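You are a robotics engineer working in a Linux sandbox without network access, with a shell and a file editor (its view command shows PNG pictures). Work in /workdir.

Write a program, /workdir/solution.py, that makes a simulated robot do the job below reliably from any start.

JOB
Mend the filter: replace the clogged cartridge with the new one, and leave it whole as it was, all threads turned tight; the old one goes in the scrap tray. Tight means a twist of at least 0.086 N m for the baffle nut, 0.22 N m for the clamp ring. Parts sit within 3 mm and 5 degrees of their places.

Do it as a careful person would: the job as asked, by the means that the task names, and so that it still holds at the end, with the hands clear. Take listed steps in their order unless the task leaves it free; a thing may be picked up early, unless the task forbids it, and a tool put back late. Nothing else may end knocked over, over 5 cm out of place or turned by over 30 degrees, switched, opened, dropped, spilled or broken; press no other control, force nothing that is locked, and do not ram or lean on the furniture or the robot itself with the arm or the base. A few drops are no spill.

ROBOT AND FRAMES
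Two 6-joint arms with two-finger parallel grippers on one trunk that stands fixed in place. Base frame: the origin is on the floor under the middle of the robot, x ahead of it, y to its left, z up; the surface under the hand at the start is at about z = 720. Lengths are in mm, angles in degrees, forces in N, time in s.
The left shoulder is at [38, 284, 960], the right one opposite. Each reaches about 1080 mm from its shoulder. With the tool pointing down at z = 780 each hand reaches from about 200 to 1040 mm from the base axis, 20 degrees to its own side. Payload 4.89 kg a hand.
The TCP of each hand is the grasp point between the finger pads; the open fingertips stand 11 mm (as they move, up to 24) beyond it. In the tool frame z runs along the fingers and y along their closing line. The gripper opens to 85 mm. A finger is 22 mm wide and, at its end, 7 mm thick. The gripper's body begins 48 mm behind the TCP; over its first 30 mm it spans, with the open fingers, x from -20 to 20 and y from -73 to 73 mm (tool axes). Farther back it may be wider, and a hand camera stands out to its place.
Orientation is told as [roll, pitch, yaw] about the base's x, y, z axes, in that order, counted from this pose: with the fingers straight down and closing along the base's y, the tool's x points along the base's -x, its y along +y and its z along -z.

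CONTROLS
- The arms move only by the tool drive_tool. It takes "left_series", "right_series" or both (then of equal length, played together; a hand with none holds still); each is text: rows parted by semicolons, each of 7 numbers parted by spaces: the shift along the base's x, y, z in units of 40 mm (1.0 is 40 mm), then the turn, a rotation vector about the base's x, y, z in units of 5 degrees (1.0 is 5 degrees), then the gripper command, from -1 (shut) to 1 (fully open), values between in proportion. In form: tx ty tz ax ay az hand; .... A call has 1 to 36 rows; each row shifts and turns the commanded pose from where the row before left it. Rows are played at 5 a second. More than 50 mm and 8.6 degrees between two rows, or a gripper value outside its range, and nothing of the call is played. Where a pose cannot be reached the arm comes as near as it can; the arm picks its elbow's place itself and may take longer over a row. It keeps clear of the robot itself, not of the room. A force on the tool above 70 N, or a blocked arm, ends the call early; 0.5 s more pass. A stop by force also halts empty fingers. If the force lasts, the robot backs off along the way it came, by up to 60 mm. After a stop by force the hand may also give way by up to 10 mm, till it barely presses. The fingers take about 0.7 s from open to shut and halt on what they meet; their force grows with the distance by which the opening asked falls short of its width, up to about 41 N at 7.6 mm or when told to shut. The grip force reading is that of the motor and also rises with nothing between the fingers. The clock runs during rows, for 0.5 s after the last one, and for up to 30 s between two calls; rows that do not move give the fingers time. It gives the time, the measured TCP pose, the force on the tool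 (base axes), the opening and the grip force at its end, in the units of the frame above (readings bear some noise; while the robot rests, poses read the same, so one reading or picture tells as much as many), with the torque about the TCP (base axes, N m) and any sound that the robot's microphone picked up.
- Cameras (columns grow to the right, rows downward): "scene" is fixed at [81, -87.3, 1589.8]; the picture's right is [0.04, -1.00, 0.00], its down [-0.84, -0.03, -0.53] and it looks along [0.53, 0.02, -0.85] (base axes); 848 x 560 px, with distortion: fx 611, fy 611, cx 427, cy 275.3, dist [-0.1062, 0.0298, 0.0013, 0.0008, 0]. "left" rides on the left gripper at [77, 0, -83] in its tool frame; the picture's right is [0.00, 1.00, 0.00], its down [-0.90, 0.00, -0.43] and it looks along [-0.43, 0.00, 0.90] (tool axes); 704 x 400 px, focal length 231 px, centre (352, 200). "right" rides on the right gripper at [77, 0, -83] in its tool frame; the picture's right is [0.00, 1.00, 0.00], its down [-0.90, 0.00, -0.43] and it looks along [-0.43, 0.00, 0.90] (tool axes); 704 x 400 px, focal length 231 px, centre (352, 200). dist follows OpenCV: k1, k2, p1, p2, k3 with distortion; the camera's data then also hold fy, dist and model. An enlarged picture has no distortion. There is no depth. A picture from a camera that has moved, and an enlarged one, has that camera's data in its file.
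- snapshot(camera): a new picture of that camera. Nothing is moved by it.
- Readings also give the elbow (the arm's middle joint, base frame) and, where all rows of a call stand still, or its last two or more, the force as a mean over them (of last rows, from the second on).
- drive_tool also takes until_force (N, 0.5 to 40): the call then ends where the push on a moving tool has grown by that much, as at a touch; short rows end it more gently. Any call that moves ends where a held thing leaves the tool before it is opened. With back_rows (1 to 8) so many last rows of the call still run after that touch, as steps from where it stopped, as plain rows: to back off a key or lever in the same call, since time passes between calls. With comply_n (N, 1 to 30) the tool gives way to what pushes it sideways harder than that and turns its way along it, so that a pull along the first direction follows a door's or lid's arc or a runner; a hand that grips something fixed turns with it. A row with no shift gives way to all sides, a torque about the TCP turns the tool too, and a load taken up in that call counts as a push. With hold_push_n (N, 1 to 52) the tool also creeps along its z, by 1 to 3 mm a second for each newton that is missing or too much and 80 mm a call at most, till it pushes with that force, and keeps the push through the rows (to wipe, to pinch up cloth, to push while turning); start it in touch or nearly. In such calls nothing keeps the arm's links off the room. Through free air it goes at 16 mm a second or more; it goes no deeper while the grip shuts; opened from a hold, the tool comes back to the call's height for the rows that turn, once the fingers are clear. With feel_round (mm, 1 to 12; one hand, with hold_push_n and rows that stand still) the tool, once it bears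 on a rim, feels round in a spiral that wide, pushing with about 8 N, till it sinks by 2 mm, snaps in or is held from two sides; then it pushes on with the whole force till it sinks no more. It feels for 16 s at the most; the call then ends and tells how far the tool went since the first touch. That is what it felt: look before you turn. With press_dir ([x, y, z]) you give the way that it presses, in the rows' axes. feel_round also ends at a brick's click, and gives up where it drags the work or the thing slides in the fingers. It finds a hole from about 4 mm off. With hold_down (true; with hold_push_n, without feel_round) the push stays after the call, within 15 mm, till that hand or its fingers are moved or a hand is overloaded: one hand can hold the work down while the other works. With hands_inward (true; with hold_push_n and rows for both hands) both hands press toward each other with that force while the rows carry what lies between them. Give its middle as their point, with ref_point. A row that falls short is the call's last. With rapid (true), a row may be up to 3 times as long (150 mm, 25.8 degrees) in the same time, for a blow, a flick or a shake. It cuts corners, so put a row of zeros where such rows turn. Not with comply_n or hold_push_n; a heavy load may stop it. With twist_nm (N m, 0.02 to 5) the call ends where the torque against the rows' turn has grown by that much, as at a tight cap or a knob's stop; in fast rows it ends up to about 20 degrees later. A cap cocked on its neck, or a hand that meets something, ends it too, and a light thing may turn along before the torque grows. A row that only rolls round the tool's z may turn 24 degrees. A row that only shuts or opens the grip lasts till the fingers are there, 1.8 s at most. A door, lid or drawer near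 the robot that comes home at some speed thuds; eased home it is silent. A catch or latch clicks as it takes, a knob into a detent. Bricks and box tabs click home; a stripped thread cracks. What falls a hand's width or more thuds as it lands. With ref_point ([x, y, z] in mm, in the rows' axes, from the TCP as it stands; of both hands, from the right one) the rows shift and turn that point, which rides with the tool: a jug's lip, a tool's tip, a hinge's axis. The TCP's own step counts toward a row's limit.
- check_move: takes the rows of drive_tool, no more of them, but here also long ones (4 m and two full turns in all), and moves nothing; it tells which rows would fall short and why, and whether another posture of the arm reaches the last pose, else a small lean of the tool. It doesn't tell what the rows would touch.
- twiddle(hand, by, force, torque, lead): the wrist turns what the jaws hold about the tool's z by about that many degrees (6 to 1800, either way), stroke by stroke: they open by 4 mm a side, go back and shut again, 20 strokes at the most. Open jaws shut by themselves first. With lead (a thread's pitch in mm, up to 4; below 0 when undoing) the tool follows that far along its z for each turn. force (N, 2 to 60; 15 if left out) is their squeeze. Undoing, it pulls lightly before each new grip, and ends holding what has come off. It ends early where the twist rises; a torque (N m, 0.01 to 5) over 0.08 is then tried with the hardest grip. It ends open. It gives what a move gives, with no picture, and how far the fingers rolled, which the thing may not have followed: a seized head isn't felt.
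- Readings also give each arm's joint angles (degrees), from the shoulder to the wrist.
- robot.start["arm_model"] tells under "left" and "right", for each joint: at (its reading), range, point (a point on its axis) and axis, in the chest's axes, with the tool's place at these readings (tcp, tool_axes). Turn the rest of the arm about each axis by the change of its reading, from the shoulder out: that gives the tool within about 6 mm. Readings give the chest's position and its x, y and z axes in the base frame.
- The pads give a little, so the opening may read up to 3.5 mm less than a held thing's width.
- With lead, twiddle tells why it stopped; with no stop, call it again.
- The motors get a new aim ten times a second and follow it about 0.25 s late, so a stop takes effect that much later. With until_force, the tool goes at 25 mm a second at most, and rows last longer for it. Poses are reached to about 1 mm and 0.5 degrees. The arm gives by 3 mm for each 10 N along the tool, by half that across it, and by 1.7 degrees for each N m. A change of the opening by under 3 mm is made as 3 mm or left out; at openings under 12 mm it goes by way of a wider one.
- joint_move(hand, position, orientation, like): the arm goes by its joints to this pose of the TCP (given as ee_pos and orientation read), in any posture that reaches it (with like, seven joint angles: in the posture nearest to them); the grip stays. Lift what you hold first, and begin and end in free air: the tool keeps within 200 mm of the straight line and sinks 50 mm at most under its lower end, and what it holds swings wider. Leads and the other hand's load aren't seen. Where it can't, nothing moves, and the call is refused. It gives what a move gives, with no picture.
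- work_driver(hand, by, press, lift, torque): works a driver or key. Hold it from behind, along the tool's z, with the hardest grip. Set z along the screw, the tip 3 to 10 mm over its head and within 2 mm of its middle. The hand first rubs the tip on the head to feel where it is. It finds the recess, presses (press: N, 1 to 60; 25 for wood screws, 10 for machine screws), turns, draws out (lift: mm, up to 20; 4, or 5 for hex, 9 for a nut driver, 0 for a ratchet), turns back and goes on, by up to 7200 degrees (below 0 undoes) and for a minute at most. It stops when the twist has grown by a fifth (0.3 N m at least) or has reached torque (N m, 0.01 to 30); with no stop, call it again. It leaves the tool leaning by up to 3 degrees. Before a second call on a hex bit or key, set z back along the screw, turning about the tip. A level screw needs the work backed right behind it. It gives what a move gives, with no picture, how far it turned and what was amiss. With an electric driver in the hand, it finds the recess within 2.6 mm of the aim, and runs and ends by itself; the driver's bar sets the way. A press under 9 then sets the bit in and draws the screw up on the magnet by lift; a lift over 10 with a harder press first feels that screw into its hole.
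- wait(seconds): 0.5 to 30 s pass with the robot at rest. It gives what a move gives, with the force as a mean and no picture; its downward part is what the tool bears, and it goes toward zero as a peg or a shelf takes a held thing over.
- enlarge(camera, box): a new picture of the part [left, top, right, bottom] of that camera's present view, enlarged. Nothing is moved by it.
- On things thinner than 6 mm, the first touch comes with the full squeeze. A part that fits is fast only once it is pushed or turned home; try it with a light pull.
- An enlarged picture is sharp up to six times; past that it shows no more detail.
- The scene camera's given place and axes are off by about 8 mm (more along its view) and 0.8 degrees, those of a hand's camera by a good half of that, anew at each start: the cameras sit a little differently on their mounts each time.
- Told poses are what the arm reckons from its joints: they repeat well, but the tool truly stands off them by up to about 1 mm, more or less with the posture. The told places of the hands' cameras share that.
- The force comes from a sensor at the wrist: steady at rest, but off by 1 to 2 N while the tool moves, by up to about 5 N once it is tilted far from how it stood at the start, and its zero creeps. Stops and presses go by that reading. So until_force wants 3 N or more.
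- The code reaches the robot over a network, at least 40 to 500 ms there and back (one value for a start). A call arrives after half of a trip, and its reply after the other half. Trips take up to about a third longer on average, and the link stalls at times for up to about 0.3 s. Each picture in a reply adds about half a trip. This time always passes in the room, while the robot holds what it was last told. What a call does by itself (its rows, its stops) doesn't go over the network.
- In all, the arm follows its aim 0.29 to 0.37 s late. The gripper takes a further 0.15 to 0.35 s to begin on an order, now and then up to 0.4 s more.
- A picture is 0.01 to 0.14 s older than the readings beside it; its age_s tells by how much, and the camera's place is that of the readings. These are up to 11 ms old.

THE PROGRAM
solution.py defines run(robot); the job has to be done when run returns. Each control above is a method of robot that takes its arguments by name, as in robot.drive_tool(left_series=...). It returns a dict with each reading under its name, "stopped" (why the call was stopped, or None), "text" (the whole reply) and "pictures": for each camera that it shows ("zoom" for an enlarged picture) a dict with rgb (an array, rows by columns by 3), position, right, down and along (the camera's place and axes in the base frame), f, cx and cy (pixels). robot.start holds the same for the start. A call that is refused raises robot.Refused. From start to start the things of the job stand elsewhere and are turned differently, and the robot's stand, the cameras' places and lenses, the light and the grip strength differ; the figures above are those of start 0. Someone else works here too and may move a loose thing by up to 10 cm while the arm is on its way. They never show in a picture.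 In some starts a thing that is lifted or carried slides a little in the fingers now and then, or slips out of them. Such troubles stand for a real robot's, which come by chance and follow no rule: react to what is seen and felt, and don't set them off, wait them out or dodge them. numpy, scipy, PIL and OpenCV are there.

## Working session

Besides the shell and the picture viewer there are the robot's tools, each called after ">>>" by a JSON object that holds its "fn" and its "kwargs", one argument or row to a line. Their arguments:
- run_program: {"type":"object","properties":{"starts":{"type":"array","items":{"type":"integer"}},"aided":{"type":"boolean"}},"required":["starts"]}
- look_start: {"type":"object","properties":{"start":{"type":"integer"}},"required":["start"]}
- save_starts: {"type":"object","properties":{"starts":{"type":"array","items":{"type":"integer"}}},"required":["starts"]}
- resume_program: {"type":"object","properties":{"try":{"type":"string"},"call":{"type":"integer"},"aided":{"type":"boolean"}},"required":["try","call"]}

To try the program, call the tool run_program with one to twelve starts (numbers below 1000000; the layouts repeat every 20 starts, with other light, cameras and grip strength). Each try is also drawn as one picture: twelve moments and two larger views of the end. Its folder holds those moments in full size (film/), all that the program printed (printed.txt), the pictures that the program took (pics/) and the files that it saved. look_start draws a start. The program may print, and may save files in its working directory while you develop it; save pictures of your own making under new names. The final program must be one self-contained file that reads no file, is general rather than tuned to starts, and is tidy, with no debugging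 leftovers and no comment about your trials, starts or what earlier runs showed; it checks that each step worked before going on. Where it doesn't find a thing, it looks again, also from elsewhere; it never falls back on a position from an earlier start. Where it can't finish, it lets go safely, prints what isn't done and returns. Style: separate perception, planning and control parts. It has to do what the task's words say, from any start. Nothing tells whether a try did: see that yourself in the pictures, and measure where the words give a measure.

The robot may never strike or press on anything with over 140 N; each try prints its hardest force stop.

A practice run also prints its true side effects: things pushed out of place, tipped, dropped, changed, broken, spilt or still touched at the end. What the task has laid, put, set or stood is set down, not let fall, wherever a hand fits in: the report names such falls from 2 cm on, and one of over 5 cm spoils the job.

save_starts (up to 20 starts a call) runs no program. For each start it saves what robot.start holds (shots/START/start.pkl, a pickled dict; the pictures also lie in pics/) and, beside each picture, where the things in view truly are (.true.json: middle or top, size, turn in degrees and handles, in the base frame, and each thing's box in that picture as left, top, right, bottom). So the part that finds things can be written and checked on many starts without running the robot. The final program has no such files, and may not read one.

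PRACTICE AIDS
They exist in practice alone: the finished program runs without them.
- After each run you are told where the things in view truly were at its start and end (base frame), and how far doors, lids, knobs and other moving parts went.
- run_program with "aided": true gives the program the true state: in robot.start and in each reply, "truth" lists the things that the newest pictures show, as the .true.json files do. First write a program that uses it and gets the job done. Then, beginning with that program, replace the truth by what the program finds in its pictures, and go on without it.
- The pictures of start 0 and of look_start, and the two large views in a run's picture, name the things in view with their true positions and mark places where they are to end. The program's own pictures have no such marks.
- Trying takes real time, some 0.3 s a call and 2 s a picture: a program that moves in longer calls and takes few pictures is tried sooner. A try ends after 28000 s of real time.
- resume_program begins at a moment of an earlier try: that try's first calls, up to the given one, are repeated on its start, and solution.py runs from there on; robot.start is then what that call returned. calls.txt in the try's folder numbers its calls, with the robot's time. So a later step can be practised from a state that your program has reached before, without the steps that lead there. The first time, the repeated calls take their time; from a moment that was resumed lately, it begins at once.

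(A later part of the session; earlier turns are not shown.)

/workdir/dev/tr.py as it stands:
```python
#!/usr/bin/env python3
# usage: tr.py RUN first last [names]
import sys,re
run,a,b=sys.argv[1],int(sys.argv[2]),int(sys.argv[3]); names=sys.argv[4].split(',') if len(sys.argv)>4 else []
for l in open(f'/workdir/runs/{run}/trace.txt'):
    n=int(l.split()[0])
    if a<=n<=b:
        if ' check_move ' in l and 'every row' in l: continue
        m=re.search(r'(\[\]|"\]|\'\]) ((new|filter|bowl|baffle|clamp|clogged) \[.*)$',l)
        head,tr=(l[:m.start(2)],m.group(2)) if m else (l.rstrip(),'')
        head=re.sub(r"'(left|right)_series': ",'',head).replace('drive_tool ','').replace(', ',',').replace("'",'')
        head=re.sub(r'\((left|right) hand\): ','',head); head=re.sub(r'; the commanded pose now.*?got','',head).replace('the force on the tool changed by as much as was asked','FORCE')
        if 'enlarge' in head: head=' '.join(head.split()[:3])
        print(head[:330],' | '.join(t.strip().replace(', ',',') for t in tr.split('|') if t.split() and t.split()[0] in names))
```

>>> {"fn": "run_program", "kwargs": {
  "starts": [20,21,23,25,27,28,29,30,32,34,35,37],
  "aided": true
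}}

```text
start 20: the program ran to its end; ended at 1147 s after 632 calls; force stops 0; side effects: none; picture: runs/023_start20/film.png
truly, at the start (base frame, mm): new cartridge middle [434.0, -23.0, 736.0], turned -64.0 degrees; filter bowl middle [583.0, -89.0, 804.0], turned -135.0 degrees; bowl guard middle [583.0, -89.0, 802.0], turned -135.0 degrees; clamp ring middle [583.0, -89.0, 766.0], turned -135.0 degrees; clogged cartridge middle [583.0, -89.0, 787.0], turned -135.0 degrees; scrap tray top [707.0, -7.0, 724.0], turned -135.0 degrees; panel switch middle [727.0, 213.0, 733.0], turned -140.0 degrees; dimmer knob middle [747.0, 104.0, 728.0], turned -135.0 degrees; driver box middle [796.0, 279.0, 735.0], turned -131.0 degrees; opal cover middle [818.0, 207.0, 727.0], turned -132.0 degrees; scrap tray middle [707.0, -7.0, 732.0], turned -135.0 degrees; air filter leaflet middle [868.0, -243.0, 853.0], turned -122.0 degrees; opal cover middle [859.0, 166.0, 727.0], turned -137.0 degrees; dimmer module middle [808.0, 37.0, 740.0], turned -129.0 degrees
truly, at the end (base frame, mm): new cartridge middle [583.0, -89.0, 787.0], turned -64.0 degrees; filter bowl middle [584.0, -89.0, 804.0], turned -142.0 degrees; bowl guard middle [584.0, -89.0, 802.0], turned -135.0 degrees; baffle nut middle [583.0, -89.0, 812.0], turned -43.0 degrees; clamp ring middle [583.0, -89.0, 766.0], turned -58.0 degrees; clogged cartridge middle [707.0, -8.0, 740.0], turned -135.0 degrees; scrap tray top [707.0, -7.0, 724.0], turned -135.0 degrees; scrap tray middle [707.0, -7.0, 732.0], turned -135.0 degrees; dimmer knob middle [747.0, 104.0, 728.0], turned -135.0 degrees; dimmer module middle [808.0, 37.0, 740.0], turned -129.0 degrees; air filter leaflet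 middle [868.0, -243.0, 853.0], turned -122.0 degrees

start 21: the program ran to its end; ended at 992 s after 495 calls; force stops 0; side effects: none; picture: runs/023_start21/film.png
truly, at the start (base frame, mm): new cartridge middle [468.0, 34.0, 736.0], turned 109.0 degrees; filter bowl middle [583.0, -89.0, 804.0], turned -135.0 degrees; bowl guard middle [583.0, -89.0, 802.0], turned -135.0 degrees; clamp ring middle [583.0, -89.0, 766.0], turned -135.0 degrees; clogged cartridge middle [583.0, -89.0, 787.0], turned -135.0 degrees; scrap tray top [707.0, -7.0, 724.0], turned -135.0 degrees; panel switch middle [727.0, 213.0, 733.0], turned -140.0 degrees; dimmer knob middle [747.0, 104.0, 728.0], turned -135.0 degrees
truly, at the end (base frame, mm): new cartridge middle [583.0, -89.0, 787.0], turned 109.0 degrees; filter bowl middle [583.0, -89.0, 804.0], turned -138.0 degrees; bowl guard middle [584.0, -89.0, 802.0], turned -136.0 degrees; baffle nut middle [583.0, -89.0, 812.0], turned 18.0 degrees; clamp ring middle [583.0, -89.0, 766.0], turned -175.0 degrees; clogged cartridge middle [707.0, -7.0, 740.0], turned -135.0 degrees; scrap tray top [707.0, -7.0, 724.0], turned -135.0 degrees; scrap tray middle [707.0, -7.0, 732.0], turned -135.0 degrees; dimmer knob middle [747.0, 104.0, 728.0], turned -135.0 degrees; dimmer module middle [808.0, 37.0, 740.0], turned -129.0 degrees

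start 23: the program ran to its end; ended at 1019 s after 569 calls; force stops 0; side effects: none; picture: runs/023_start23/film.png
truly, at the start (base frame, mm): new cartridge middle [689.0, -159.0, 736.0], turned -70.0 degrees; filter bowl middle [583.0, -18.0, 804.0], turned -135.0 degrees; bowl guard middle [583.0, -18.0, 802.0], turned -135.0 degrees; baffle nut middle [583.0, -18.0, 812.0], turned -135.0 degrees; clamp ring middle [583.0, -18.0, 766.0], turned -135.0 degrees; clogged cartridge middle [583.0, -18.0, 787.0], turned -135.0 degrees; scrap tray top [707.0, 63.0, 724.0], turned -135.0 degrees; scrap tray middle [707.0, 63.0, 732.0], turned -135.0 degrees; dimmer knob middle [747.0, 174.0, 728.0], turned -135.0 degrees; panel switch middle [727.0, 284.0, 733.0], turned -140.0 degrees; dimmer module middle [808.0, 108.0, 740.0], turned -129.0 degrees; air filter leaflet middle [870.0, -184.0, 853.0], turned -131.0 degrees; opal cover middle [818.0, 278.0, 727.0], turned -132.0 degrees; driver box middle [796.0, 350.0, 735.0], turned -131.0 degrees; opal cover middle [859.0, 237.0, 727.0], turned -137.0 degrees; light bar middle [900.0, 196.0, 731.0], turned -137.0 degrees
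truly, at the end (base frame, mm): new cartridge middle [584.0, -17.0, 787.0], turned -78.0 degrees; filter bowl middle [583.0, -18.0, 804.0], turned -134.0 degrees; bowl guard middle [583.0, -18.0, 802.0], turned -134.0 degrees; baffle nut middle [583.0, -18.0, 812.0], turned 21.0 degrees; clamp ring middle [583.0, -18.0, 766.0], turned -176.0 degrees; clogged cartridge middle [674.0, -97.0, 736.0], turned -135.0 degrees; scrap tray top [707.0, 64.0, 724.0], turned -135.0 degrees; scrap tray middle [707.0, 64.0, 732.0], turned -135.0 degrees; dimmer knob middle [747.0, 174.0, 728.0], turned -135.0 degrees; dimmer module middle [808.0, 108.0, 740.0], turned -129.0 degrees

start 25: the program ran to its end; ended at 1061 s after 512 calls; force stops 0; side effects: none; picture: runs/023_start25/film.png
truly, at the start (base frame, mm): new cartridge middle [643.0, -69.0, 736.0], turned -68.0 degrees; filter bowl middle [583.0, -18.0, 804.0], turned -135.0 degrees; bowl guard middle [583.0, -18.0, 802.0], turned -135.0 degrees; clamp ring middle [583.0, -18.0, 766.0], turned -135.0 degrees; clogged cartridge middle [583.0, -18.0, 787.0], turned -135.0 degrees; scrap tray top [707.0, 63.0, 724.0], turned -135.0 degrees; scrap tray middle [707.0, 63.0, 732.0], turned -135.0 degrees; dimmer knob middle [747.0, 174.0, 728.0], turned -135.0 degrees; panel switch middle [727.0, 284.0, 733.0], turned -140.0 degrees; air filter leaflet middle [933.0, -137.0, 853.0], turned -136.0 degrees
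truly, at the end (base frame, mm): new cartridge middle [583.0, -18.0, 787.0], turned -61.0 degrees; filter bowl middle [584.0, -18.0, 804.0], turned -140.0 degrees; bowl guard middle [584.0, -18.0, 802.0], turned -135.0 degrees; baffle nut middle [583.0, -18.0, 812.0], turned 31.0 degrees; clamp ring middle [583.0, -18.0, 766.0], turned -172.0 degrees; clogged cartridge middle [707.0, 63.0, 740.0], turned -135.0 degrees; scrap tray top [707.0, 63.0, 724.0], turned -135.0 degrees; scrap tray middle [707.0, 63.0, 732.0], turned -135.0 degrees; dimmer knob middle [747.0, 174.0, 728.0], turned -135.0 degrees; dimmer module middle [808.0, 108.0, 740.0], turned -129.0 degrees

start 27: the program ran to its end; ended at 1007 s after 559 calls; force stops 0; side effects: none; picture: runs/023_start27/film.png
truly, at the start (base frame, mm): new cartridge middle [576.0, 10.0, 736.0], turned 21.0 degrees; filter bowl middle [583.0, -89.0, 804.0], turned -135.0 degrees; bowl guard middle [583.0, -89.0, 802.0], turned -135.0 degrees; clamp ring middle [583.0, -89.0, 766.0], turned -135.0 degrees; clogged cartridge middle [583.0, -89.0, 787.0], turned -135.0 degrees; scrap tray top [707.0, -7.0, 724.0], turned -135.0 degrees; air filter leaflet middle [873.0, -207.0, 853.0], turned -131.0 degrees; panel switch middle [727.0, 213.0, 733.0], turned -140.0 degrees
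truly, at the end (base frame, mm): new cartridge middle [584.0, -89.0, 787.0], turned 18.0 degrees; filter bowl middle [584.0, -88.0, 804.0], turned -135.0 degrees; bowl guard middle [584.0, -89.0, 802.0], turned -135.0 degrees; baffle nut middle [583.0, -89.0, 812.0], turned 21.0 degrees; clamp ring middle [583.0, -89.0, 766.0], turned 24.0 degrees; clogged cartridge middle [707.0, -8.0, 740.0], turned -135.0 degrees; scrap tray top [707.0, -7.0, 724.0], turned -135.0 degrees; scrap tray middle [707.0, -7.0, 732.0], turned -135.0 degrees; dimmer knob middle [747.0, 104.0, 728.0], turned -135.0 degrees; dimmer module middle [808.0, 37.0, 740.0], turned -129.0 degrees; air filter leaflet middle [873.0, -207.0, 853.0], turned -131.0 degrees

start 28: the program ran to its end; ended at 928 s after 511 calls; force stops 0; side effects: none; picture: runs/023_start28/film.png
truly, at the start (base frame, mm): new cartridge middle [596.0, -112.0, 736.0], turned 165.0 degrees; filter bowl middle [583.0, -18.0, 804.0], turned -135.0 degrees; bowl guard middle [583.0, -18.0, 802.0], turned -135.0 degrees; baffle nut middle [583.0, -18.0, 812.0], turned -135.0 degrees; clamp ring middle [583.0, -18.0, 766.0], turned -135.0 degrees; clogged cartridge middle [583.0, -18.0, 787.0], turned -135.0 degrees; scrap tray top [707.0, 63.0, 724.0], turned -135.0 degrees; panel switch middle [727.0, 284.0, 733.0], turned -140.0 degrees; dimmer knob middle [747.0, 174.0, 728.0], turned -135.0 degrees; scrap tray middle [707.0, 63.0, 732.0], turned -135.0 degrees; dimmer module middle [808.0, 108.0, 740.0], turned -129.0 degrees; opal cover middle [818.0, 278.0, 727.0], turned -132.0 degrees; driver box middle [796.0, 350.0, 735.0], turned -131.0 degrees; opal cover middle [859.0, 237.0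, 727.0], turned -137.0 degrees; light bar middle [900.0, 196.0, 731.0], turned -137.0 degrees
truly, at the end (base frame, mm): new cartridge middle [584.0, -18.0, 787.0], turned 165.0 degrees; filter bowl middle [584.0, -18.0, 804.0], turned -142.0 degrees; bowl guard middle [584.0, -18.0, 802.0], turned -135.0 degrees; baffle nut middle [583.0, -18.0, 812.0], turned -34.0 degrees; clamp ring middle [583.0, -18.0, 766.0], turned 70.0 degrees; clogged cartridge middle [707.0, 63.0, 740.0], turned -135.0 degrees; scrap tray top [707.0, 63.0, 724.0], turned -135.0 degrees; scrap tray middle [707.0, 63.0, 732.0], turned -135.0 degrees; dimmer knob middle [747.0, 174.0, 728.0], turned -135.0 degrees; dimmer module middle [808.0, 108.0, 740.0], turned -129.0 degrees

start 29: the program ran to its end; ended at 939 s after 488 calls; force stops 0; side effects: none; picture: runs/023_start29/film.png
truly, at the start (base frame, mm): new cartridge middle [681.0, -26.0, 736.0], turned 16.0 degrees; filter bowl middle [583.0, -18.0, 804.0], turned -135.0 degrees; bowl guard middle [583.0, -18.0, 802.0], turned -135.0 degrees; baffle nut middle [583.0, -18.0, 812.0], turned -135.0 degrees; clamp ring middle [583.0, -18.0, 766.0], turned -135.0 degrees; clogged cartridge middle [583.0, -18.0, 787.0], turned -135.0 degrees; scrap tray top [707.0, 63.0, 724.0], turned -135.0 degrees; air filter leaflet middle [788.0, -118.0, 853.0], turned -137.0 degrees; panel switch middle [727.0, 284.0, 733.0], turned -140.0 degrees; dimmer knob middle [747.0, 174.0, 728.0], turned -135.0 degrees; scrap tray middle [707.0, 63.0, 732.0], turned -135.0 degrees
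truly, at the end (base frame, mm): new cartridge middle [584.0, -18.0, 787.0], turned 16.0 degrees; filter bowl middle [584.0, -18.0, 804.0], turned -136.0 degrees; bowl guard middle [583.0, -17.0, 802.0], turned -135.0 degrees; baffle nut middle [583.0, -18.0, 812.0], turned 26.0 degrees; clamp ring middle [583.0, -18.0, 766.0], turned -54.0 degrees; clogged cartridge middle [707.0, 63.0, 740.0], turned -135.0 degrees; scrap tray top [707.0, 63.0, 724.0], turned -135.0 degrees; air filter leaflet middle [788.0, -118.0, 853.0], turned -137.0 degrees; scrap tray middle [707.0, 63.0, 732.0], turned -135.0 degrees; dimmer knob middle [747.0, 174.0, 728.0], turned -135.0 degrees; dimmer module middle [808.0, 108.0, 740.0], turned -129.0 degrees

start 30: the program ran to its end; ended at 1196 s after 612 calls; force stops 0; side effects: none; picture: runs/023_start30/film.png
truly, at the start (base frame, mm): new cartridge middle [639.0, -129.0, 736.0], turned -155.0 degrees; filter bowl middle [625.0, 0.0, 804.0], turned -90.0 degrees; bowl guard middle [625.0, 0.0, 802.0], turned -90.0 degrees; clamp ring middle [625.0, 0.0, 766.0], turned -90.0 degrees; clogged cartridge middle [625.0, 0.0, 787.0], turned -90.0 degrees; scrap tray top [655.0, 145.0, 724.0], turned -90.0 degrees; opal cover middle [640.0, 375.0, 727.0], turned -92.0 degrees; light bar middle [698.0, 375.0, 731.0], turned -92.0 degrees; dimmer module middle [695.0, 248.0, 740.0], turned -84.0 degrees; opal cover middle [582.0, 375.0, 727.0], turned -87.0 degrees; dimmer knob middle [605.0, 252.0, 728.0], turned -90.0 degrees; light bar middle [750.0, 375.0, 731.0], turned -88.0 degrees; panel switch middle [513.0, 315.0, 733.0], turned -95.0 degrees; driver box middle [515.0, 410.0, 735.0], turned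 -86.0 degrees; scrap tray middle [655.0, 145.0, 732.0], turned -90.0 degrees; air filter leaflet middle [876.0, 40.0, 853.0], turned -89.0 degrees
truly, at the end (base frame, mm): new cartridge middle [625.0, 0.0, 787.0], turned -174.0 degrees; filter bowl middle [625.0, 0.0, 804.0], turned -93.0 degrees; bowl guard middle [625.0, 0.0, 802.0], turned -92.0 degrees; baffle nut middle [625.0, 0.0, 812.0], turned 70.0 degrees; clamp ring middle [625.0, 0.0, 766.0], turned -52.0 degrees; clogged cartridge middle [655.0, 144.0, 740.0], turned -90.0 degrees; scrap tray top [655.0, 145.0, 724.0], turned -90.0 degrees; scrap tray middle [655.0, 145.0, 732.0], turned -90.0 degrees; dimmer knob middle [605.0, 252.0, 728.0], turned -90.0 degrees; air filter leaflet middle [876.0, 40.0, 853.0], turned -89.0 degrees; dimmer module middle [695.0, 248.0, 740.0], turned -84.0 degrees; panel switch middle [513.0, 315.0, 733.0], turned -95.0 degrees

start 32: the program ran to its end; ended at 952 s after 498 calls; force stops 0; side effects: none; picture: runs/023_start32/film.png
truly, at the start (base frame, mm): new cartridge middle [709.0, 14.0, 736.0], turned 164.0 degrees; filter bowl middle [625.0, 0.0, 804.0], turned -90.0 degrees; bowl guard middle [625.0, 0.0, 802.0], turned -90.0 degrees; baffle nut middle [625.0, 0.0, 812.0], turned -90.0 degrees; clamp ring middle [625.0, 0.0, 766.0], turned -90.0 degrees; clogged cartridge middle [625.0, 0.0, 787.0], turned -90.0 degrees; scrap tray top [655.0, 145.0, 724.0], turned -90.0 degrees; opal cover middle [582.0, 375.0, 727.0], turned -87.0 degrees; opal cover middle [640.0, 375.0, 727.0], turned -92.0 degrees; driver box middle [515.0, 410.0, 735.0], turned -86.0 degrees; light bar middle [698.0, 375.0, 731.0], turned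 -92.0 degrees; panel switch middle [513.0, 315.0, 733.0], turned -95.0 degrees; dimmer knob middle [605.0, 252.0, 728.0], turned -90.0 degrees; dimmer module middle [695.0, 248.0, 740.0], turned -84.0 degrees; light bar middle [750.0, 375.0, 731.0], turned -88.0 degrees; scrap tray middle [655.0, 145.0, 732.0], turned -90.0 degrees
truly, at the end (base frame, mm): new cartridge middle [625.0, 0.0, 787.0], turned 165.0 degrees; filter bowl middle [626.0, 0.0, 804.0], turned -91.0 degrees; bowl guard middle [625.0, 0.0, 802.0], turned -91.0 degrees; baffle nut middle [625.0, 0.0, 812.0], turned 70.0 degrees; clamp ring middle [625.0, 0.0, 766.0], turned -8.0 degrees; clogged cartridge middle [655.0, 145.0, 740.0], turned -90.0 degrees; scrap tray top [655.0, 145.0, 724.0], turned -90.0 degrees; scrap tray middle [655.0, 145.0, 732.0], turned -90.0 degrees; dimmer knob middle [605.0, 252.0, 728.0], turned -90.0 degrees; dimmer module middle [695.0, 248.0, 740.0], turned -84.0 degrees; panel switch middle [513.0, 315.0, 733.0], turned -95.0 degrees

start 34: the program ran to its end; ended at 765 s after 379 calls; force stops 0; side effects: none; picture: runs/023_start34/film.png
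truly, at the start (base frame, mm): new cartridge middle [629.0, -119.0, 736.0], turned -67.0 degrees; filter bowl middle [725.0, 0.0, 804.0], turned -90.0 degrees; bowl guard middle [725.0, 0.0, 802.0], turned -90.0 degrees; clamp ring middle [725.0, 0.0, 766.0], turned -90.0 degrees; clogged cartridge middle [725.0, 0.0, 787.0], turned -90.0 degrees; scrap tray top [755.0, 145.0, 724.0], turned -90.0 degrees; panel switch middle [613.0, 315.0, 733.0], turned -95.0 degrees; dimmer knob middle [705.0, 252.0, 728.0], turned -90.0 degrees; driver box middle [615.0, 410.0, 735.0], turned -86.0 degrees; opal cover middle [682.0, 375.0, 727.0], turned -87.0 degrees; scrap tray middle [755.0, 145.0, 732.0], turned -90.0 degrees; dimmer module middle [795.0, 248.0, 740.0], turned -84.0 degrees; opal cover middle [740.0, 375.0, 727.0], turned -92.0 degrees; light bar middle [798.0, 375.0, 731.0], turned -92.0 degrees
truly, at the end (base frame, mm): new cartridge middle [629.0, -119.0, 736.0], turned -67.0 degrees; filter bowl middle [846.0, 0.0, 760.0], turned -92.0 degrees; bowl guard middle [604.0, 0.0, 755.0], turned -91.0 degrees; baffle nut middle [817.0, -101.0, 728.0], turned 16.0 degrees; clamp ring middle [605.0, 0.0, 728.0], turned 125.0 degrees; clogged cartridge middle [725.0, 0.0, 787.0], turned -90.0 degrees; scrap tray top [755.0, 145.0, 724.0], turned -90.0 degrees; scrap tray middle [755.0, 145.0, 732.0], turned -90.0 degrees; dimmer knob middle [705.0, 252.0, 728.0], turned -90.0 degrees; dimmer module middle [795.0, 248.0, 740.0], turned -84.0 degrees; panel switch middle [613.0, 315.0, 733.0], turned -95.0 degrees

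start 35: the program ran to its end; ended at 910 s after 499 calls; force stops 0; side effects: none; picture: runs/023_start35/film.png
truly, at the start (base frame, mm): new cartridge middle [449.0, -55.0, 736.0], turned -150.0 degrees; filter bowl middle [583.0, -18.0, 804.0], turned -135.0 degrees; bowl guard middle [583.0, -18.0, 802.0], turned -135.0 degrees; clamp ring middle [583.0, -18.0, 766.0], turned -135.0 degrees; clogged cartridge middle [583.0, -18.0, 787.0], turned -135.0 degrees; scrap tray top [707.0, 64.0, 724.0], turned -135.0 degrees; panel switch middle [727.0, 284.0, 733.0], turned -140.0 degrees; dimmer knob middle [747.0, 175.0, 728.0], turned -135.0 degrees; scrap tray middle [707.0, 64.0, 732.0], turned -135.0 degrees; air filter leaflet middle [882.0, -138.0, 853.0], turned -139.0 degrees; dimmer module middle [808.0, 108.0, 740.0], turned -129.0 degrees
truly, at the end (base frame, mm): new cartridge middle [583.0, -17.0, 787.0], turned -150.0 degrees; filter bowl middle [584.0, -18.0, 804.0], turned -136.0 degrees; bowl guard middle [583.0, -18.0, 802.0], turned -135.0 degrees; baffle nut middle [583.0, -18.0, 812.0], turned 27.0 degrees; clamp ring middle [583.0, -18.0, 766.0], turned -173.0 degrees; clogged cartridge middle [706.0, 63.0, 740.0], turned -135.0 degrees; scrap tray top [707.0, 64.0, 724.0], turned -135.0 degrees; scrap tray middle [707.0, 64.0, 732.0], turned -135.0 degrees; dimmer knob middle [747.0, 175.0, 728.0], turned -135.0 degrees; dimmer module middle [808.0, 108.0, 740.0], turned -129.0 degrees; air filter leaflet middle [882.0, -138.0, 853.0], turned -139.0 degrees

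start 37: the program ran to its end; ended at 923 s after 493 calls; force stops 0; side effects: none; picture: runs/023_start37/film.png
truly, at the start (base frame, mm): new cartridge middle [497.0, -28.0, 736.0], turned 78.0 degrees; filter bowl middle [654.0, -89.0, 804.0], turned -135.0 degrees; bowl guard middle [654.0, -89.0, 802.0], turned -135.0 degrees; clamp ring middle [654.0, -89.0, 766.0], turned -135.0 degrees; clogged cartridge middle [654.0, -89.0, 787.0], turned -135.0 degrees; scrap tray top [778.0, -7.0, 724.0], turned -135.0 degrees; panel switch middle [798.0, 213.0, 733.0], turned -140.0 degrees; scrap tray middle [778.0, -7.0, 732.0], turned -135.0 degrees; dimmer knob middle [818.0, 104.0, 728.0], turned -135.0 degrees; air filter leaflet middle [931.0, -206.0, 853.0], turned -137.0 degrees
truly, at the end (base frame, mm): new cartridge middle [654.0, -89.0, 787.0], turned 77.0 degrees; filter bowl middle [655.0, -89.0, 804.0], turned -138.0 degrees; bowl guard middle [654.0, -88.0, 802.0], turned -136.0 degrees; baffle nut middle [654.0, -89.0, 812.0], turned 29.0 degrees; clamp ring middle [654.0, -89.0, 766.0], turned -170.0 degrees; clogged cartridge middle [777.0, -7.0, 740.0], turned -135.0 degrees; scrap tray top [778.0, -7.0, 724.0], turned -135.0 degrees; scrap tray middle [778.0, -7.0, 732.0], turned -135.0 degrees; dimmer knob middle [818.0, 104.0, 728.0], turned -135.0 degrees; air filter leaflet middle [931.0, -206.0, 853.0], turned -137.0 degrees; dimmer module middle [879.0, 37.0, 740.0], turned -129.0 degrees
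```

```bash
cd /workdir; cat > dev/sum.sh <<'EOF'
cd /workdir; for d in runs/$1_start*; do echo "== $d $(grep handiest $d/log.txt | tail -1 | awk '{print $NF}') $(tail -1 $d/log.txt)"; grep -E "Trying|Stopped|took a|_search|_inspect|again|Error" $d/log.txt | cut -c1-170 | sed 's/The \(.*\) took a twist of/\1/' | head -${2:-12}; done
EOF
sh dev/sum.sh 023
```

```text
== runs/023_start20 right [632 p59 1147s] cpu 54
[407 p44 760s] baffle nut 0.01 N m.
[445 p45 813s] baffle nut 0.02 N m.
[483 p46 868s] baffle nut 0.09 N m.
[505 p47 904s] baffle nut 0.20 N m.
[630 p59 1143s] clamp ring 0.60 N m.
== runs/023_start21 right [495 p55 992s] cpu 47
[363 p42 737s] baffle nut 0.17 N m.
[493 p55 988s] clamp ring 0.70 N m.
== runs/023_start23 right [569 p76 1019s] cpu 61
[258 p34 442s] Trying again: the new cartridge is no longer where it was
[264 p35 448s] > _inspect  new cartridge 
[270 p37 456s] > _search  new cartridge
[273 p38 460s] > _inspect  new cartridge 
[279 p40 470s] > _inspect  new cartridge 
[295 p45 493s] Trying again: the new cartridge is not in the fingers as it should be
[305 p46 509s] > _inspect  new cartridge 
[311 p48 516s] > _search  new cartridge
[314 p49 521s] > _inspect  new cartridge 
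[323 p52 535s] > _inspect  new cartridge 
[441 p63 792s] baffle nut 0.21 N m.
[567 p76 1016s] clamp ring 0.53 N m.
== runs/023_start25 left [512 p57 1061s] cpu 44
[269 p35 530s] Trying again: stopped in row 5 (left hand): the held thing left the tool; the commanded pose is now the measured one
[385 p45 799s] baffle nut 0.16 N m.
[510 p57 1057s] clamp ring 0.71 N m.
== runs/023_start27 right [559 p59 1007s] cpu 47
[161 p19 262s] Trying again: the clamp ring had caught in its thread
[419 p47 762s] baffle nut 0.21 N m.
[557 p59 1003s] clamp ring 0.67 N m.
== runs/023_start28 left [511 p55 928s] cpu 46
[379 p42 698s] baffle nut 0.18 N m.
[509 p55 925s] clamp ring 0.59 N m.
== runs/023_start29 left [488 p54 939s] cpu 49
[367 p42 704s] baffle nut 0.19 N m.
[486 p54 936s] clamp ring 0.57 N m.
== runs/023_start30 left [612 p66 1196s] cpu 55
[156 p19 274s] Trying again: the clamp ring had caught in its thread
[318 p40 578s] Trying again: stopped in row 8 (left hand): the held thing left the tool; the commanded pose is now the measured one
[434 p50 841s] baffle nut 0.20 N m.
[610 p66 1192s] clamp ring 0.58 N m.
== runs/023_start32 left [498 p54 952s] cpu 44
[370 p42 703s] baffle nut 0.17 N m.
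[496 p54 949s] clamp ring 0.53 N m.
== runs/023_start34 left [379 p53 765s] cpu 84
[222 p24 458s] Trying again: a pose is out of reach
[233 p25 468s] > _inspect  baffle nut 
[239 p27 477s] > _search  baffle nut
[242 p28 485s] > _inspect  baffle nut 
[248 p30 506s] > _inspect  baffle nut 
[257 p33 524s] > _inspect  baffle nut 
[260 p33 537s] Trying again: a pose is out of reach
[265 p34 542s] > _inspect  baffle nut 
[271 p36 551s] > _search  baffle nut
[274 p37 557s] > _inspect  baffle nut 
[284 p39 583s] Trying again: the fingers met something on the way to the baffle nut
[287 p39 588s] > _inspect  baffle nut 
== runs/023_start35 left [499 p54 910s] cpu 46
[370 p42 685s] baffle nut 0.20 N m.
[497 p54 907s] clamp ring 0.63 N m.
== runs/023_start37 left [493 p54 923s] cpu 46
[368 p42 694s] baffle nut 0.18 N m.
[491 p54 920s] clamp ring 0.58 N m.
```

```bash
cd /workdir && awk -F'[][ ]' '$2>=236 && $2<=350' runs/023_start23/log.txt | grep -v "\[\] \[\]" | cut -c1-170; echo; awk -F'[][ ]' '$2>=170' runs/023_start34/log.txt | grep -v "\[\] \[\]" | cut -c1-170 | head -90
```

```text
[236 p29 416s] > _put  TRAY
[239 p30 421s]    find check_grasp clogged cartridge [([706.9, 61.8, 779.1], 0.5, 0.81, 0.99)] [0.81, 0.72]
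[239 p30 421s]    check_grasp  -> [-0.18 -0.41 31.21] -0.46086301385018485
[249 p31 433s]    find_tray    -> Tray(middle=array([707.05,  62.68, 720.05]), yaw=135.0) 
[252 p32 436s]    find glance clogged cartridge [([707.9, 62.1, 740.1], 0.1, 0.95, 0.99)] []
[252 p32 436s] > bring  new cartridge SEAT
[255 p33 439s]    find glance new cartridge [([689.6, -159.5, 736.1], 0.1, 0.9, 0.99)] []
[255 p33 439s] > _pick  new cartridge 
[258 p34 442s] Trying again: the new cartridge is no longer where it was
[258 p34 442s] > let_go 
[264 p35 448s] > _inspect  new cartridge 
[270 p37 456s] > _search  new cartridge
[273 p38 460s]    find <genexpr> new cartridge [([707.3, 61.2, 737.6], 11.8, 0.54, 0.77)] [0.53]
[273 p38 460s]    find <genexpr> new cartridge [([627.8, 6.6, 732.0], 91.9, 0.6, 0.45)] [0.6]
[273 p38 460s] > _inspect  new cartridge 
[279 p40 470s] > _inspect  new cartridge 
[285 p42 478s]    find <genexpr> new cartridge [([707.9, 61.9, 739.5], 0.1, 0.93, 0.43)] []
[285 p42 478s] > _pick  new cartridge 
[288 p43 484s]    find glance new cartridge [([708.2, 61.9, 740.1], 0.1, 0.93, 0.43)] []
[290 p44 487s]    find glance new cartridge [([708.7, 62.1, 740.1], 0.1, 0.88, 0.43)] []
[292 p44 490s] > _put  SEAT
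[295 p45 493s] Trying again: the new cartridge is not in the fingers as it should be
[295 p45 493s] > let_go 
[305 p46 509s] > _inspect  new cartridge 
[311 p48 516s] > _search  new cartridge
[314 p49 521s]    find <genexpr> new cartridge [([627.5, 6.5, 732.2], 91.7, 0.58, 0.39)] [0.57, 0.57]
[314 p49 521s] > _inspect  new cartridge 
[323 p52 535s]    find <genexpr> new cartridge [([723.7, -98.3, 732.1], 0.7, 0.81, 0.99)] [0.69, 0.57]
[323 p52 535s]    find <genexpr> new cartridge [([567.3, -64.4, 734.1], 91.8, 0.54, 0.45)] []
[323 p52 535s] > _inspect  new cartridge 
[329 p54 544s]    find <genexpr> new cartridge [([723.1, -97.1, 735.7], 0.4, 0.89, 0.99)] []
[329 p54 544s] > _pick  new cartridge 
[332 p55 549s]    find glance new cartridge [([722.9, -97.2, 736.0], 0.1, 0.85, 0.99)] []
[334 p56 552s]    find glance new cartridge [([723.5, -96.7, 736.1], 0.1, 0.81, 0.99)] []
[336 p56 555s] > _put  SEAT
[339 p57 558s]    find check_grasp new cartridge [([583.7, -17.5, 843.5], 0.6, 0.73, 0.99)] [0.73, 0.64]
[339 p57 558s]    check_grasp  -> [ 0.43  0.11 29.5 ] -0.39026066300056067
[349 p58 571s]    find glance new cartridge [([583.5, -17.7, 788.0], 0.3, 0.91, 0.99)] [0.9]
[349 p58 571s] > bring  baffle nut SEAT

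[171 p24 309s]    find glance baffle nut [([724.7, -0.4, 811.7], 0.1, 0.73, 0.99)] [0.73]
[171 p24 309s] > _pick  baffle nut 
[171 p24 309s] > _unscrew  baffle nut 
[217 p24 452s] > _put  ASIDE
[222 p24 458s] Trying again: a pose is out of reach
[222 p24 458s] > let_go 
[233 p25 468s] > _inspect  baffle nut 
[239 p27 477s] > _search  baffle nut
[242 p28 485s]    find <genexpr> baffle nut [([772.4, -0.5, 724.6], 7.7, 0.61, 0.99)] [0.53]
[242 p28 485s]    find <genexpr> baffle nut [([663.0, 326.4, 731.0], 112.0, 0.78, 0.99)] [0.52]
[242 p28 485s]    find <genexpr> baffle nut [([741.9, -2.1, 724.9], 171.1, 0.64, 0.46)] [0.61]
[242 p28 485s]    find <genexpr> baffle nut [([716.5, -0.2, 783.2], 15.0, 0.61, 0.46)] [0.55, 0.51]
[242 p28 485s] > _inspect  baffle nut 
[248 p30 506s] > _inspect  baffle nut 
[257 p33 524s]    find <genexpr> baffle nut [([816.2, -101.4, 727.0], 0.3, 0.89, 0.99)] []
[257 p33 524s]    find <genexpr> baffle nut [([814.6, -100.3, 723.8], 172.3, 0.78, 0.99)] [0.74]
[257 p33 524s] > _inspect  baffle nut 
[260 p33 537s] Trying again: a pose is out of reach
[260 p33 537s] > let_go 
[265 p34 542s] > _inspect  baffle nut 
[271 p36 551s] > _search  baffle nut
[274 p37 557s]    find <genexpr> baffle nut [([742.0, -1.2, 731.0], 13.5, 0.62, 0.39)] [0.52]
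[274 p37 557s]    find <genexpr> baffle nut [([688.2, 4.2, 731.8], 109.8, 0.7, 0.99)] [0.56, 0.54]
[274 p37 557s]    find <genexpr> baffle nut [([738.6, -1.9, 730.3], 168.3, 0.69, 0.5)] [0.63, 0.51]
[274 p37 557s]    find <genexpr> baffle nut [([717.1, -0.2, 782.5], 15.7, 0.61, 0.54)] [0.55, 0.5]
[274 p37 557s] > _inspect  baffle nut 
[280 p39 575s]    find <genexpr> baffle nut [([700.5, 0.3, 728.8], 104.3, 0.6, 0.92)] []
[280 p39 575s] > _pick  baffle nut 
[284 p39 583s] Trying again: the fingers met something on the way to the baffle nut
[284 p39 583s] > let_go 
[287 p39 588s] > _inspect  baffle nut 
[293 p41 595s]    find <genexpr> baffle nut [([691.9, -5.8, 734.8], 105.7, 0.69, 0.99)] [0.67, 0.65]
[293 p41 595s] > _pick  baffle nut 
[297 p41 603s] Trying again: the fingers met something on the way to the baffle nut
[297 p41 603s] > let_go 
[300 p41 608s] > _inspect  baffle nut 
[306 p43 616s]    find <genexpr> baffle nut [([691.5, 8.7, 734.9], 105.8, 0.72, 0.98)] [0.71]
[306 p43 616s] > _pick  baffle nut 
[310 p43 624s] Trying again: the fingers met something on the way to the baffle nut
[310 p43 624s] > let_go 
[313 p43 630s] > _inspect  baffle nut 
[319 p45 637s]    find <genexpr> baffle nut [([691.6, -3.3, 733.9], 105.2, 0.69, 0.98)] []
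[319 p45 637s] > _pick  baffle nut 
[322 p45 645s] Trying again: the fingers met something on the way to the baffle nut
[322 p45 645s] > let_go 
[325 p45 650s] > _inspect  baffle nut 
[331 p47 658s]    find <genexpr> baffle nut [([691.8, -3.2, 733.0], 105.5, 0.67, 0.99)] []
[331 p47 658s] > _pick  baffle nut 
[335 p47 667s] Trying again: the fingers met something on the way to the baffle nut
[335 p47 667s] > let_go 
[338 p47 672s] > _inspect  baffle nut 
[344 p49 680s]    find <genexpr> baffle nut [([691.8, -5.4, 738.2], 106.6, 0.72, 0.99)] [0.7]
[344 p49 680s] > _pick  baffle nut 
[347 p49 692s] Trying again: the fingers met something on the way to the baffle nut
[347 p49 692s] > let_go 
[350 p49 698s] > _inspect  baffle nut 
[356 p51 708s]    find <genexpr> baffle nut [([691.7, -8.4, 738.5], 105.9, 0.74, 0.99)] [0.74, 0.73]
[356 p51 708s] > _pick  baffle nut 
[359 p51 721s] Trying again: the fingers met something on the way to the baffle nut
[359 p51 721s] > let_go 
[362 p51 726s] > _inspect  baffle nut 
[368 p53 736s]    find <genexpr> baffle nut [([692.1, 8.7, 736.9], 106.3, 0.75, 0.99)] []
[368 p53 736s] > _pick  baffle nut 
[371 p53 748s] Trying again: the fingers met something on the way to the baffle nut
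[371 p53 748s] > let_go 
[374 p53 754s] Stopped: the baffle nut is not standing on the table. Not done: take off the baffle nut; put the clogged cartridge in the tray; fit the new cartridge; fit 
[374 p53 754s] > let_go 
[379 p53 765s] cpu 84
```

```bash
cd /workdir && dev/tr.py 023_start34 168 180 baffle | cut -c1-330;  dev/tr.py 023_start34 215 262 baffle | cut -c1-400
```

```text
168 306.0 enlarge 
170 309.3 {6} [[724.5,-0.0,885.2],[0.1,-0.3,-0.2],[1.0,0.4,-0.2],[-0.06,0.15,0.01],85.1,0.1] []  
171 309.3 enlarge baffle [725,0,812] y-90 t0
173 317.2 {24} [[724.8,-0.3,862.6],[-0.1,0.1,-172.1],[0.4,0.9,-0.5],[-0.16,0.06,0.03],36.1,0.0] []  baffle [725,0,812] y-90 t0
174 319.3 {6,until_force: 8} [[724.9,-0.1,833.0],[0.0,0.1,-172.1],[0.2,0.1,-0.5],[-0.02,0.02,0.02],36.1,0.1] []  baffle [725,0,812] y-90 t0
175 320.8 {1} [[724.8,0.2,833.0],[-0.1,0.1,-172.6],[0.4,1.3,0.1],[-0.01,0.11,0.03],21.6,32.3] []  baffle [725,0,812] y-90 t0
176 327.1 {27,rapid: True} [[724.9,0.4,833.5],[-0.1,0.1,127.5],[1.5,-0.3,-7.2],[-0.05,-0.01,0.01],21.6,33.3] []  baffle [725,0,813] y-150 t0
177 329.4 {1} [[724.9,0.4,833.5],[-0.1,0.1,127.4],[0.5,0.1,-0.3],[-0.02,0.06,0.01],35.6,0.1] []  baffle [725,0,813] y-150 t0
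178 335.4 {26,rapid: True} [[724.4,0.0,832.9],[0.1,0.0,-172.9],[0.6,0.2,0.0],[-0.01,0.09,0.01],35.6,0.1] []  baffle [725,0,813] y-150 t0
179 336.5 {1} [[724.5,0.0,832.8],[0.2,0.0,-172.7],[0.6,0.1,-0.1],[0.0,0.09,0.02],35.6,0.1] []  baffle [725,0,813] y-150 t0
180 337.6 {1} [[725.3,-0.1,832.6],[0.2,0.0,-172.2],[0.8,0.1,-0.9],[-0.01,0.12,0.02],35.6,0.1] []  baffle [725,0,813] y-150 t0
215 444.7 {1} [[725.1,-0.0,838.2],[0.1,-0.1,-172.2],[0.5,1.3,0.0],[0.01,0.1,0.02],21.2,32.5] []  baffle [725,0,818] y-156 t0
216 451.0 {27,rapid: True} [[724.9,0.0,841.3],[0.1,0.1,127.6],[-0.2,0.3,-0.4],[-0.05,-0.02,0.02],21.2,33.0] []  baffle [725,0,821] y143 t0
217 452.0 {1,until_force: 8} [[724.7,-0.0,846.7],[0.1,0.1,127.6],[0.4,0.7,-0.7],[-0.09,0.03,0.01],21.2,32.6] []  baffle [725,0,826] y143 t0
218 452.0 check_move {4}  [left hand would fall short: row 3,4 (row 3: joint 3 at its end (1 is at the shoulder); short by 8.0 mm and 6.0 degrees; no clear posture reaches the last pose from here; it does with the tool turned by [-30.0,0.0,0.0] degrees about the base axes)]  baffle [725,0,826] y143 t0
219 452.0 check_move {5}  [left hand would fall short: row 4,5 (row 4: joint 3 at its end (1 is at the shoulder); short by 9.0 mm and 8.0 degrees; no clear posture reaches the last pose from here; it does with the tool turned by [8.0,-29.0,0.0] degrees about the base axes)]  baffle [725,0,826] y143 t0
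220 452.0 check_move {3}  [left hand would fall short: row 2,3 (row 2: joint 3 at its end (1 is at the shoulder); short by 8.0 mm and 4.0 degrees; no clear posture reaches the last pose from here; it does with the tool turned by [-26.0,-15.0,0.0] degrees about the base axes)]  baffle [725,0,826] y143 t0
222 458.4 {20} [[817.9,-93.2,855.4],[-0.1,0.0,8.1],[-0.2,0.1,-0.6],[-0.03,-0.02,0.02],21.2,33.2] [left hand out of reach,approached as far as the arm can: row 17 (row 17: joint 3 at its end (1 is at the shoulder); short by 10.0 mm and 8.0 degrees)]  baffle [818,-93,835] y24 t0
223 459.9 {3} [[818.1,-93.1,855.7],[-0.1,0.0,8.1],[-0.2,0.1,-0.6],[-0.02,-0.02,0.01],21.2,32.6] []  baffle [818,-93,835] y24 t0
224 459.9 check_move {1}  [left hand would fall short: row 1 (row 1: joint 3 at its end (1 is at the shoulder); short by 12.0 mm and 1.0 degrees; no clear posture reaches the last pose from here; it does with the tool turned by [-30.0,0.0,0.0] degrees about the base axes)]  baffle [818,-93,835] y24 t0
225 459.9 check_move {1}  [left hand would fall short: row 1 (row 1: joint 3 at its end (1 is at the shoulder); short by 11.0 mm and 4.0 degrees; no clear posture reaches the last pose from here; it does with the tool turned by [8.0,-29.0,0.0] degrees about the base axes)]  baffle [818,-93,835] y24 t0
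226 459.9 check_move {1}  [left hand would fall short: row 1 (row 1: joint 3 at its end (1 is at the shoulder); short by 12.0 mm and 2.0 degrees; no clear posture reaches the last pose from here; it does with the tool turned by [-26.0,-15.0,0.0] degrees about the base axes)]  baffle [818,-93,835] y24 t0
228 462.8 {5} [[818.9,-93.2,855.4],[-0.2,-0.1,6.1],[-0.2,0.4,-0.2],[-0.06,-0.02,0.01],21.2,33.0] [left hand out of reach,approached as far as the arm can: row 2 (row 2: joint 3 at its end (1 is at the shoulder); short by 4.0 mm and 2.0 degrees)]  baffle [819,-93,835] y22 t0
229 464.3 {1} [[818.7,-93.3,855.3],[-0.1,-0.1,6.1],[0.1,0.4,-0.2],[-0.06,0.02,0.02],35.6,0.1] [heard: thud]  baffle [817,-101,728] y16 t0
230 465.8 {5} [[816.7,-92.8,877.3],[-0.4,-0.4,6.1],[0.4,0.0,0.0],[0.0,0.04,0.01],35.6,0.0] [left hand out of reach,approached as far as the arm can: row 3 (row 3: joint 3 at its end (1 is at the shoulder); short by 12.0 mm and 0.0 degrees)]  baffle [817,-101,728] y16 t0
232 468.3 {6} [[724.8,0.2,884.5],[-0.3,0.2,0.2],[0.2,0.6,-0.2],[-0.06,0.01,0.03],35.6,0.0] []  baffle [817,-101,728] y16 t0
233 468.3 enlarge baffle [817,-101,728] y16 t0
235 472.0 {10} [[725.0,-0.0,946.4],[0.0,0.0,-50.2],[0.2,0.4,-0.3],[-0.04,0.03,0.02],35.6,0.0] []  baffle [817,-101,728] y16 t0
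236 472.0 enlarge baffle [817,-101,728] y16 t0
238 476.7 {15} [[725.1,-0.1,946.3],[0.1,-0.1,50.0],[0.1,0.4,-0.2],[-0.05,0.01,0.03],35.6,0.0] []  baffle [817,-101,728] y16 t0
239 476.7 enlarge baffle [817,-101,728] y16 t0
241 484.6 {12} [[594.7,0.5,1089.5],[0.0,0.2,-0.1],[0.3,0.3,-1.0],[-0.04,0.04,0.04],35.6,0.0] []  baffle [817,-101,728] y16 t0
242 484.6 enlarge baffle [817,-101,728] y16 t0
244 501.1 {16} [[662.9,325.7,866.3],[0.1,-0.2,-49.7],[-0.1,0.4,-0.5],[-0.06,-0.01,0.04],35.6,0.1] []  baffle [817,-101,728] y16 t0
245 501.1 enlarge 
247 505.7 {15} [[663.2,325.8,865.9],[-0.1,-0.1,49.9],[-0.2,0.4,-0.6],[-0.06,-0.05,0.02],35.6,0.1] []  
248 505.7 enlarge 
250 511.7 {15} [[742.7,-1.7,859.9],[0.0,0.2,-49.9],[-0.2,0.5,-0.3],[-0.07,-0.05,0.02],35.6,0.1] []  
251 511.7 enlarge 
253 516.4 {15} [[742.6,-1.8,860.1],[0.2,0.1,49.8],[-0.2,0.7,-0.7],[-0.09,-0.04,0.04],35.6,0.0] []  
254 516.4 enlarge 
256 523.9 {14} [[785.0,0.8,1089.3],[-0.3,-0.2,-0.1],[-0.1,0.4,-1.1],[-0.05,-0.02,0.03],35.6,0.0] []  
257 523.9 enlarge baffle [817,-101,728] y16 t0
258 523.9 check_move {1}  [left hand would fall short: row 1 (row 1: joint 3 at its end (1 is at the shoulder); short by 11.0 mm and 2.0 degrees; no clear posture reaches the last pose from here; it does with the tool turned by [-11.0,-10.0,0.0] degrees about the base axes)]  baffle [817,-101,728] y16 t0
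260 536.7 {14} [[782.2,-10.4,1088.7],[-0.4,-0.3,-7.1],[-0.2,0.5,-0.9],[-0.07,-0.03,0.02],35.6,0.1] [left hand out of reach,approached as far as the arm can: row 3 (row 3: joint 3 at its end (1 is at the shoulder); short by 13.0 mm and 7.0 degrees)]  baffle [817,-101,728] y16 t0
261 538.2 {3} [[782.2,-10.3,1088.8],[-0.4,-0.3,-7.0],[-0.5,0.6,-0.7],[-0.09,-0.08,0.03],35.6,0.1] []  baffle [817,-101,728] y16 t0
262 539.2 {5} [[780.6,-10.1,1093.2],[-0.4,-0.6,-7.0],[0.2,0.6,-1.0],[-0.09,0.02,0.02],35.6,0.0] [left hand out of reach,approached as far as the arm can: row 1 (row 1: joint 3 at its end (1 is at the shoulder); short by 6.0 mm and 0.0 degrees)]  baffle [817,-101,728] y16 t0
```

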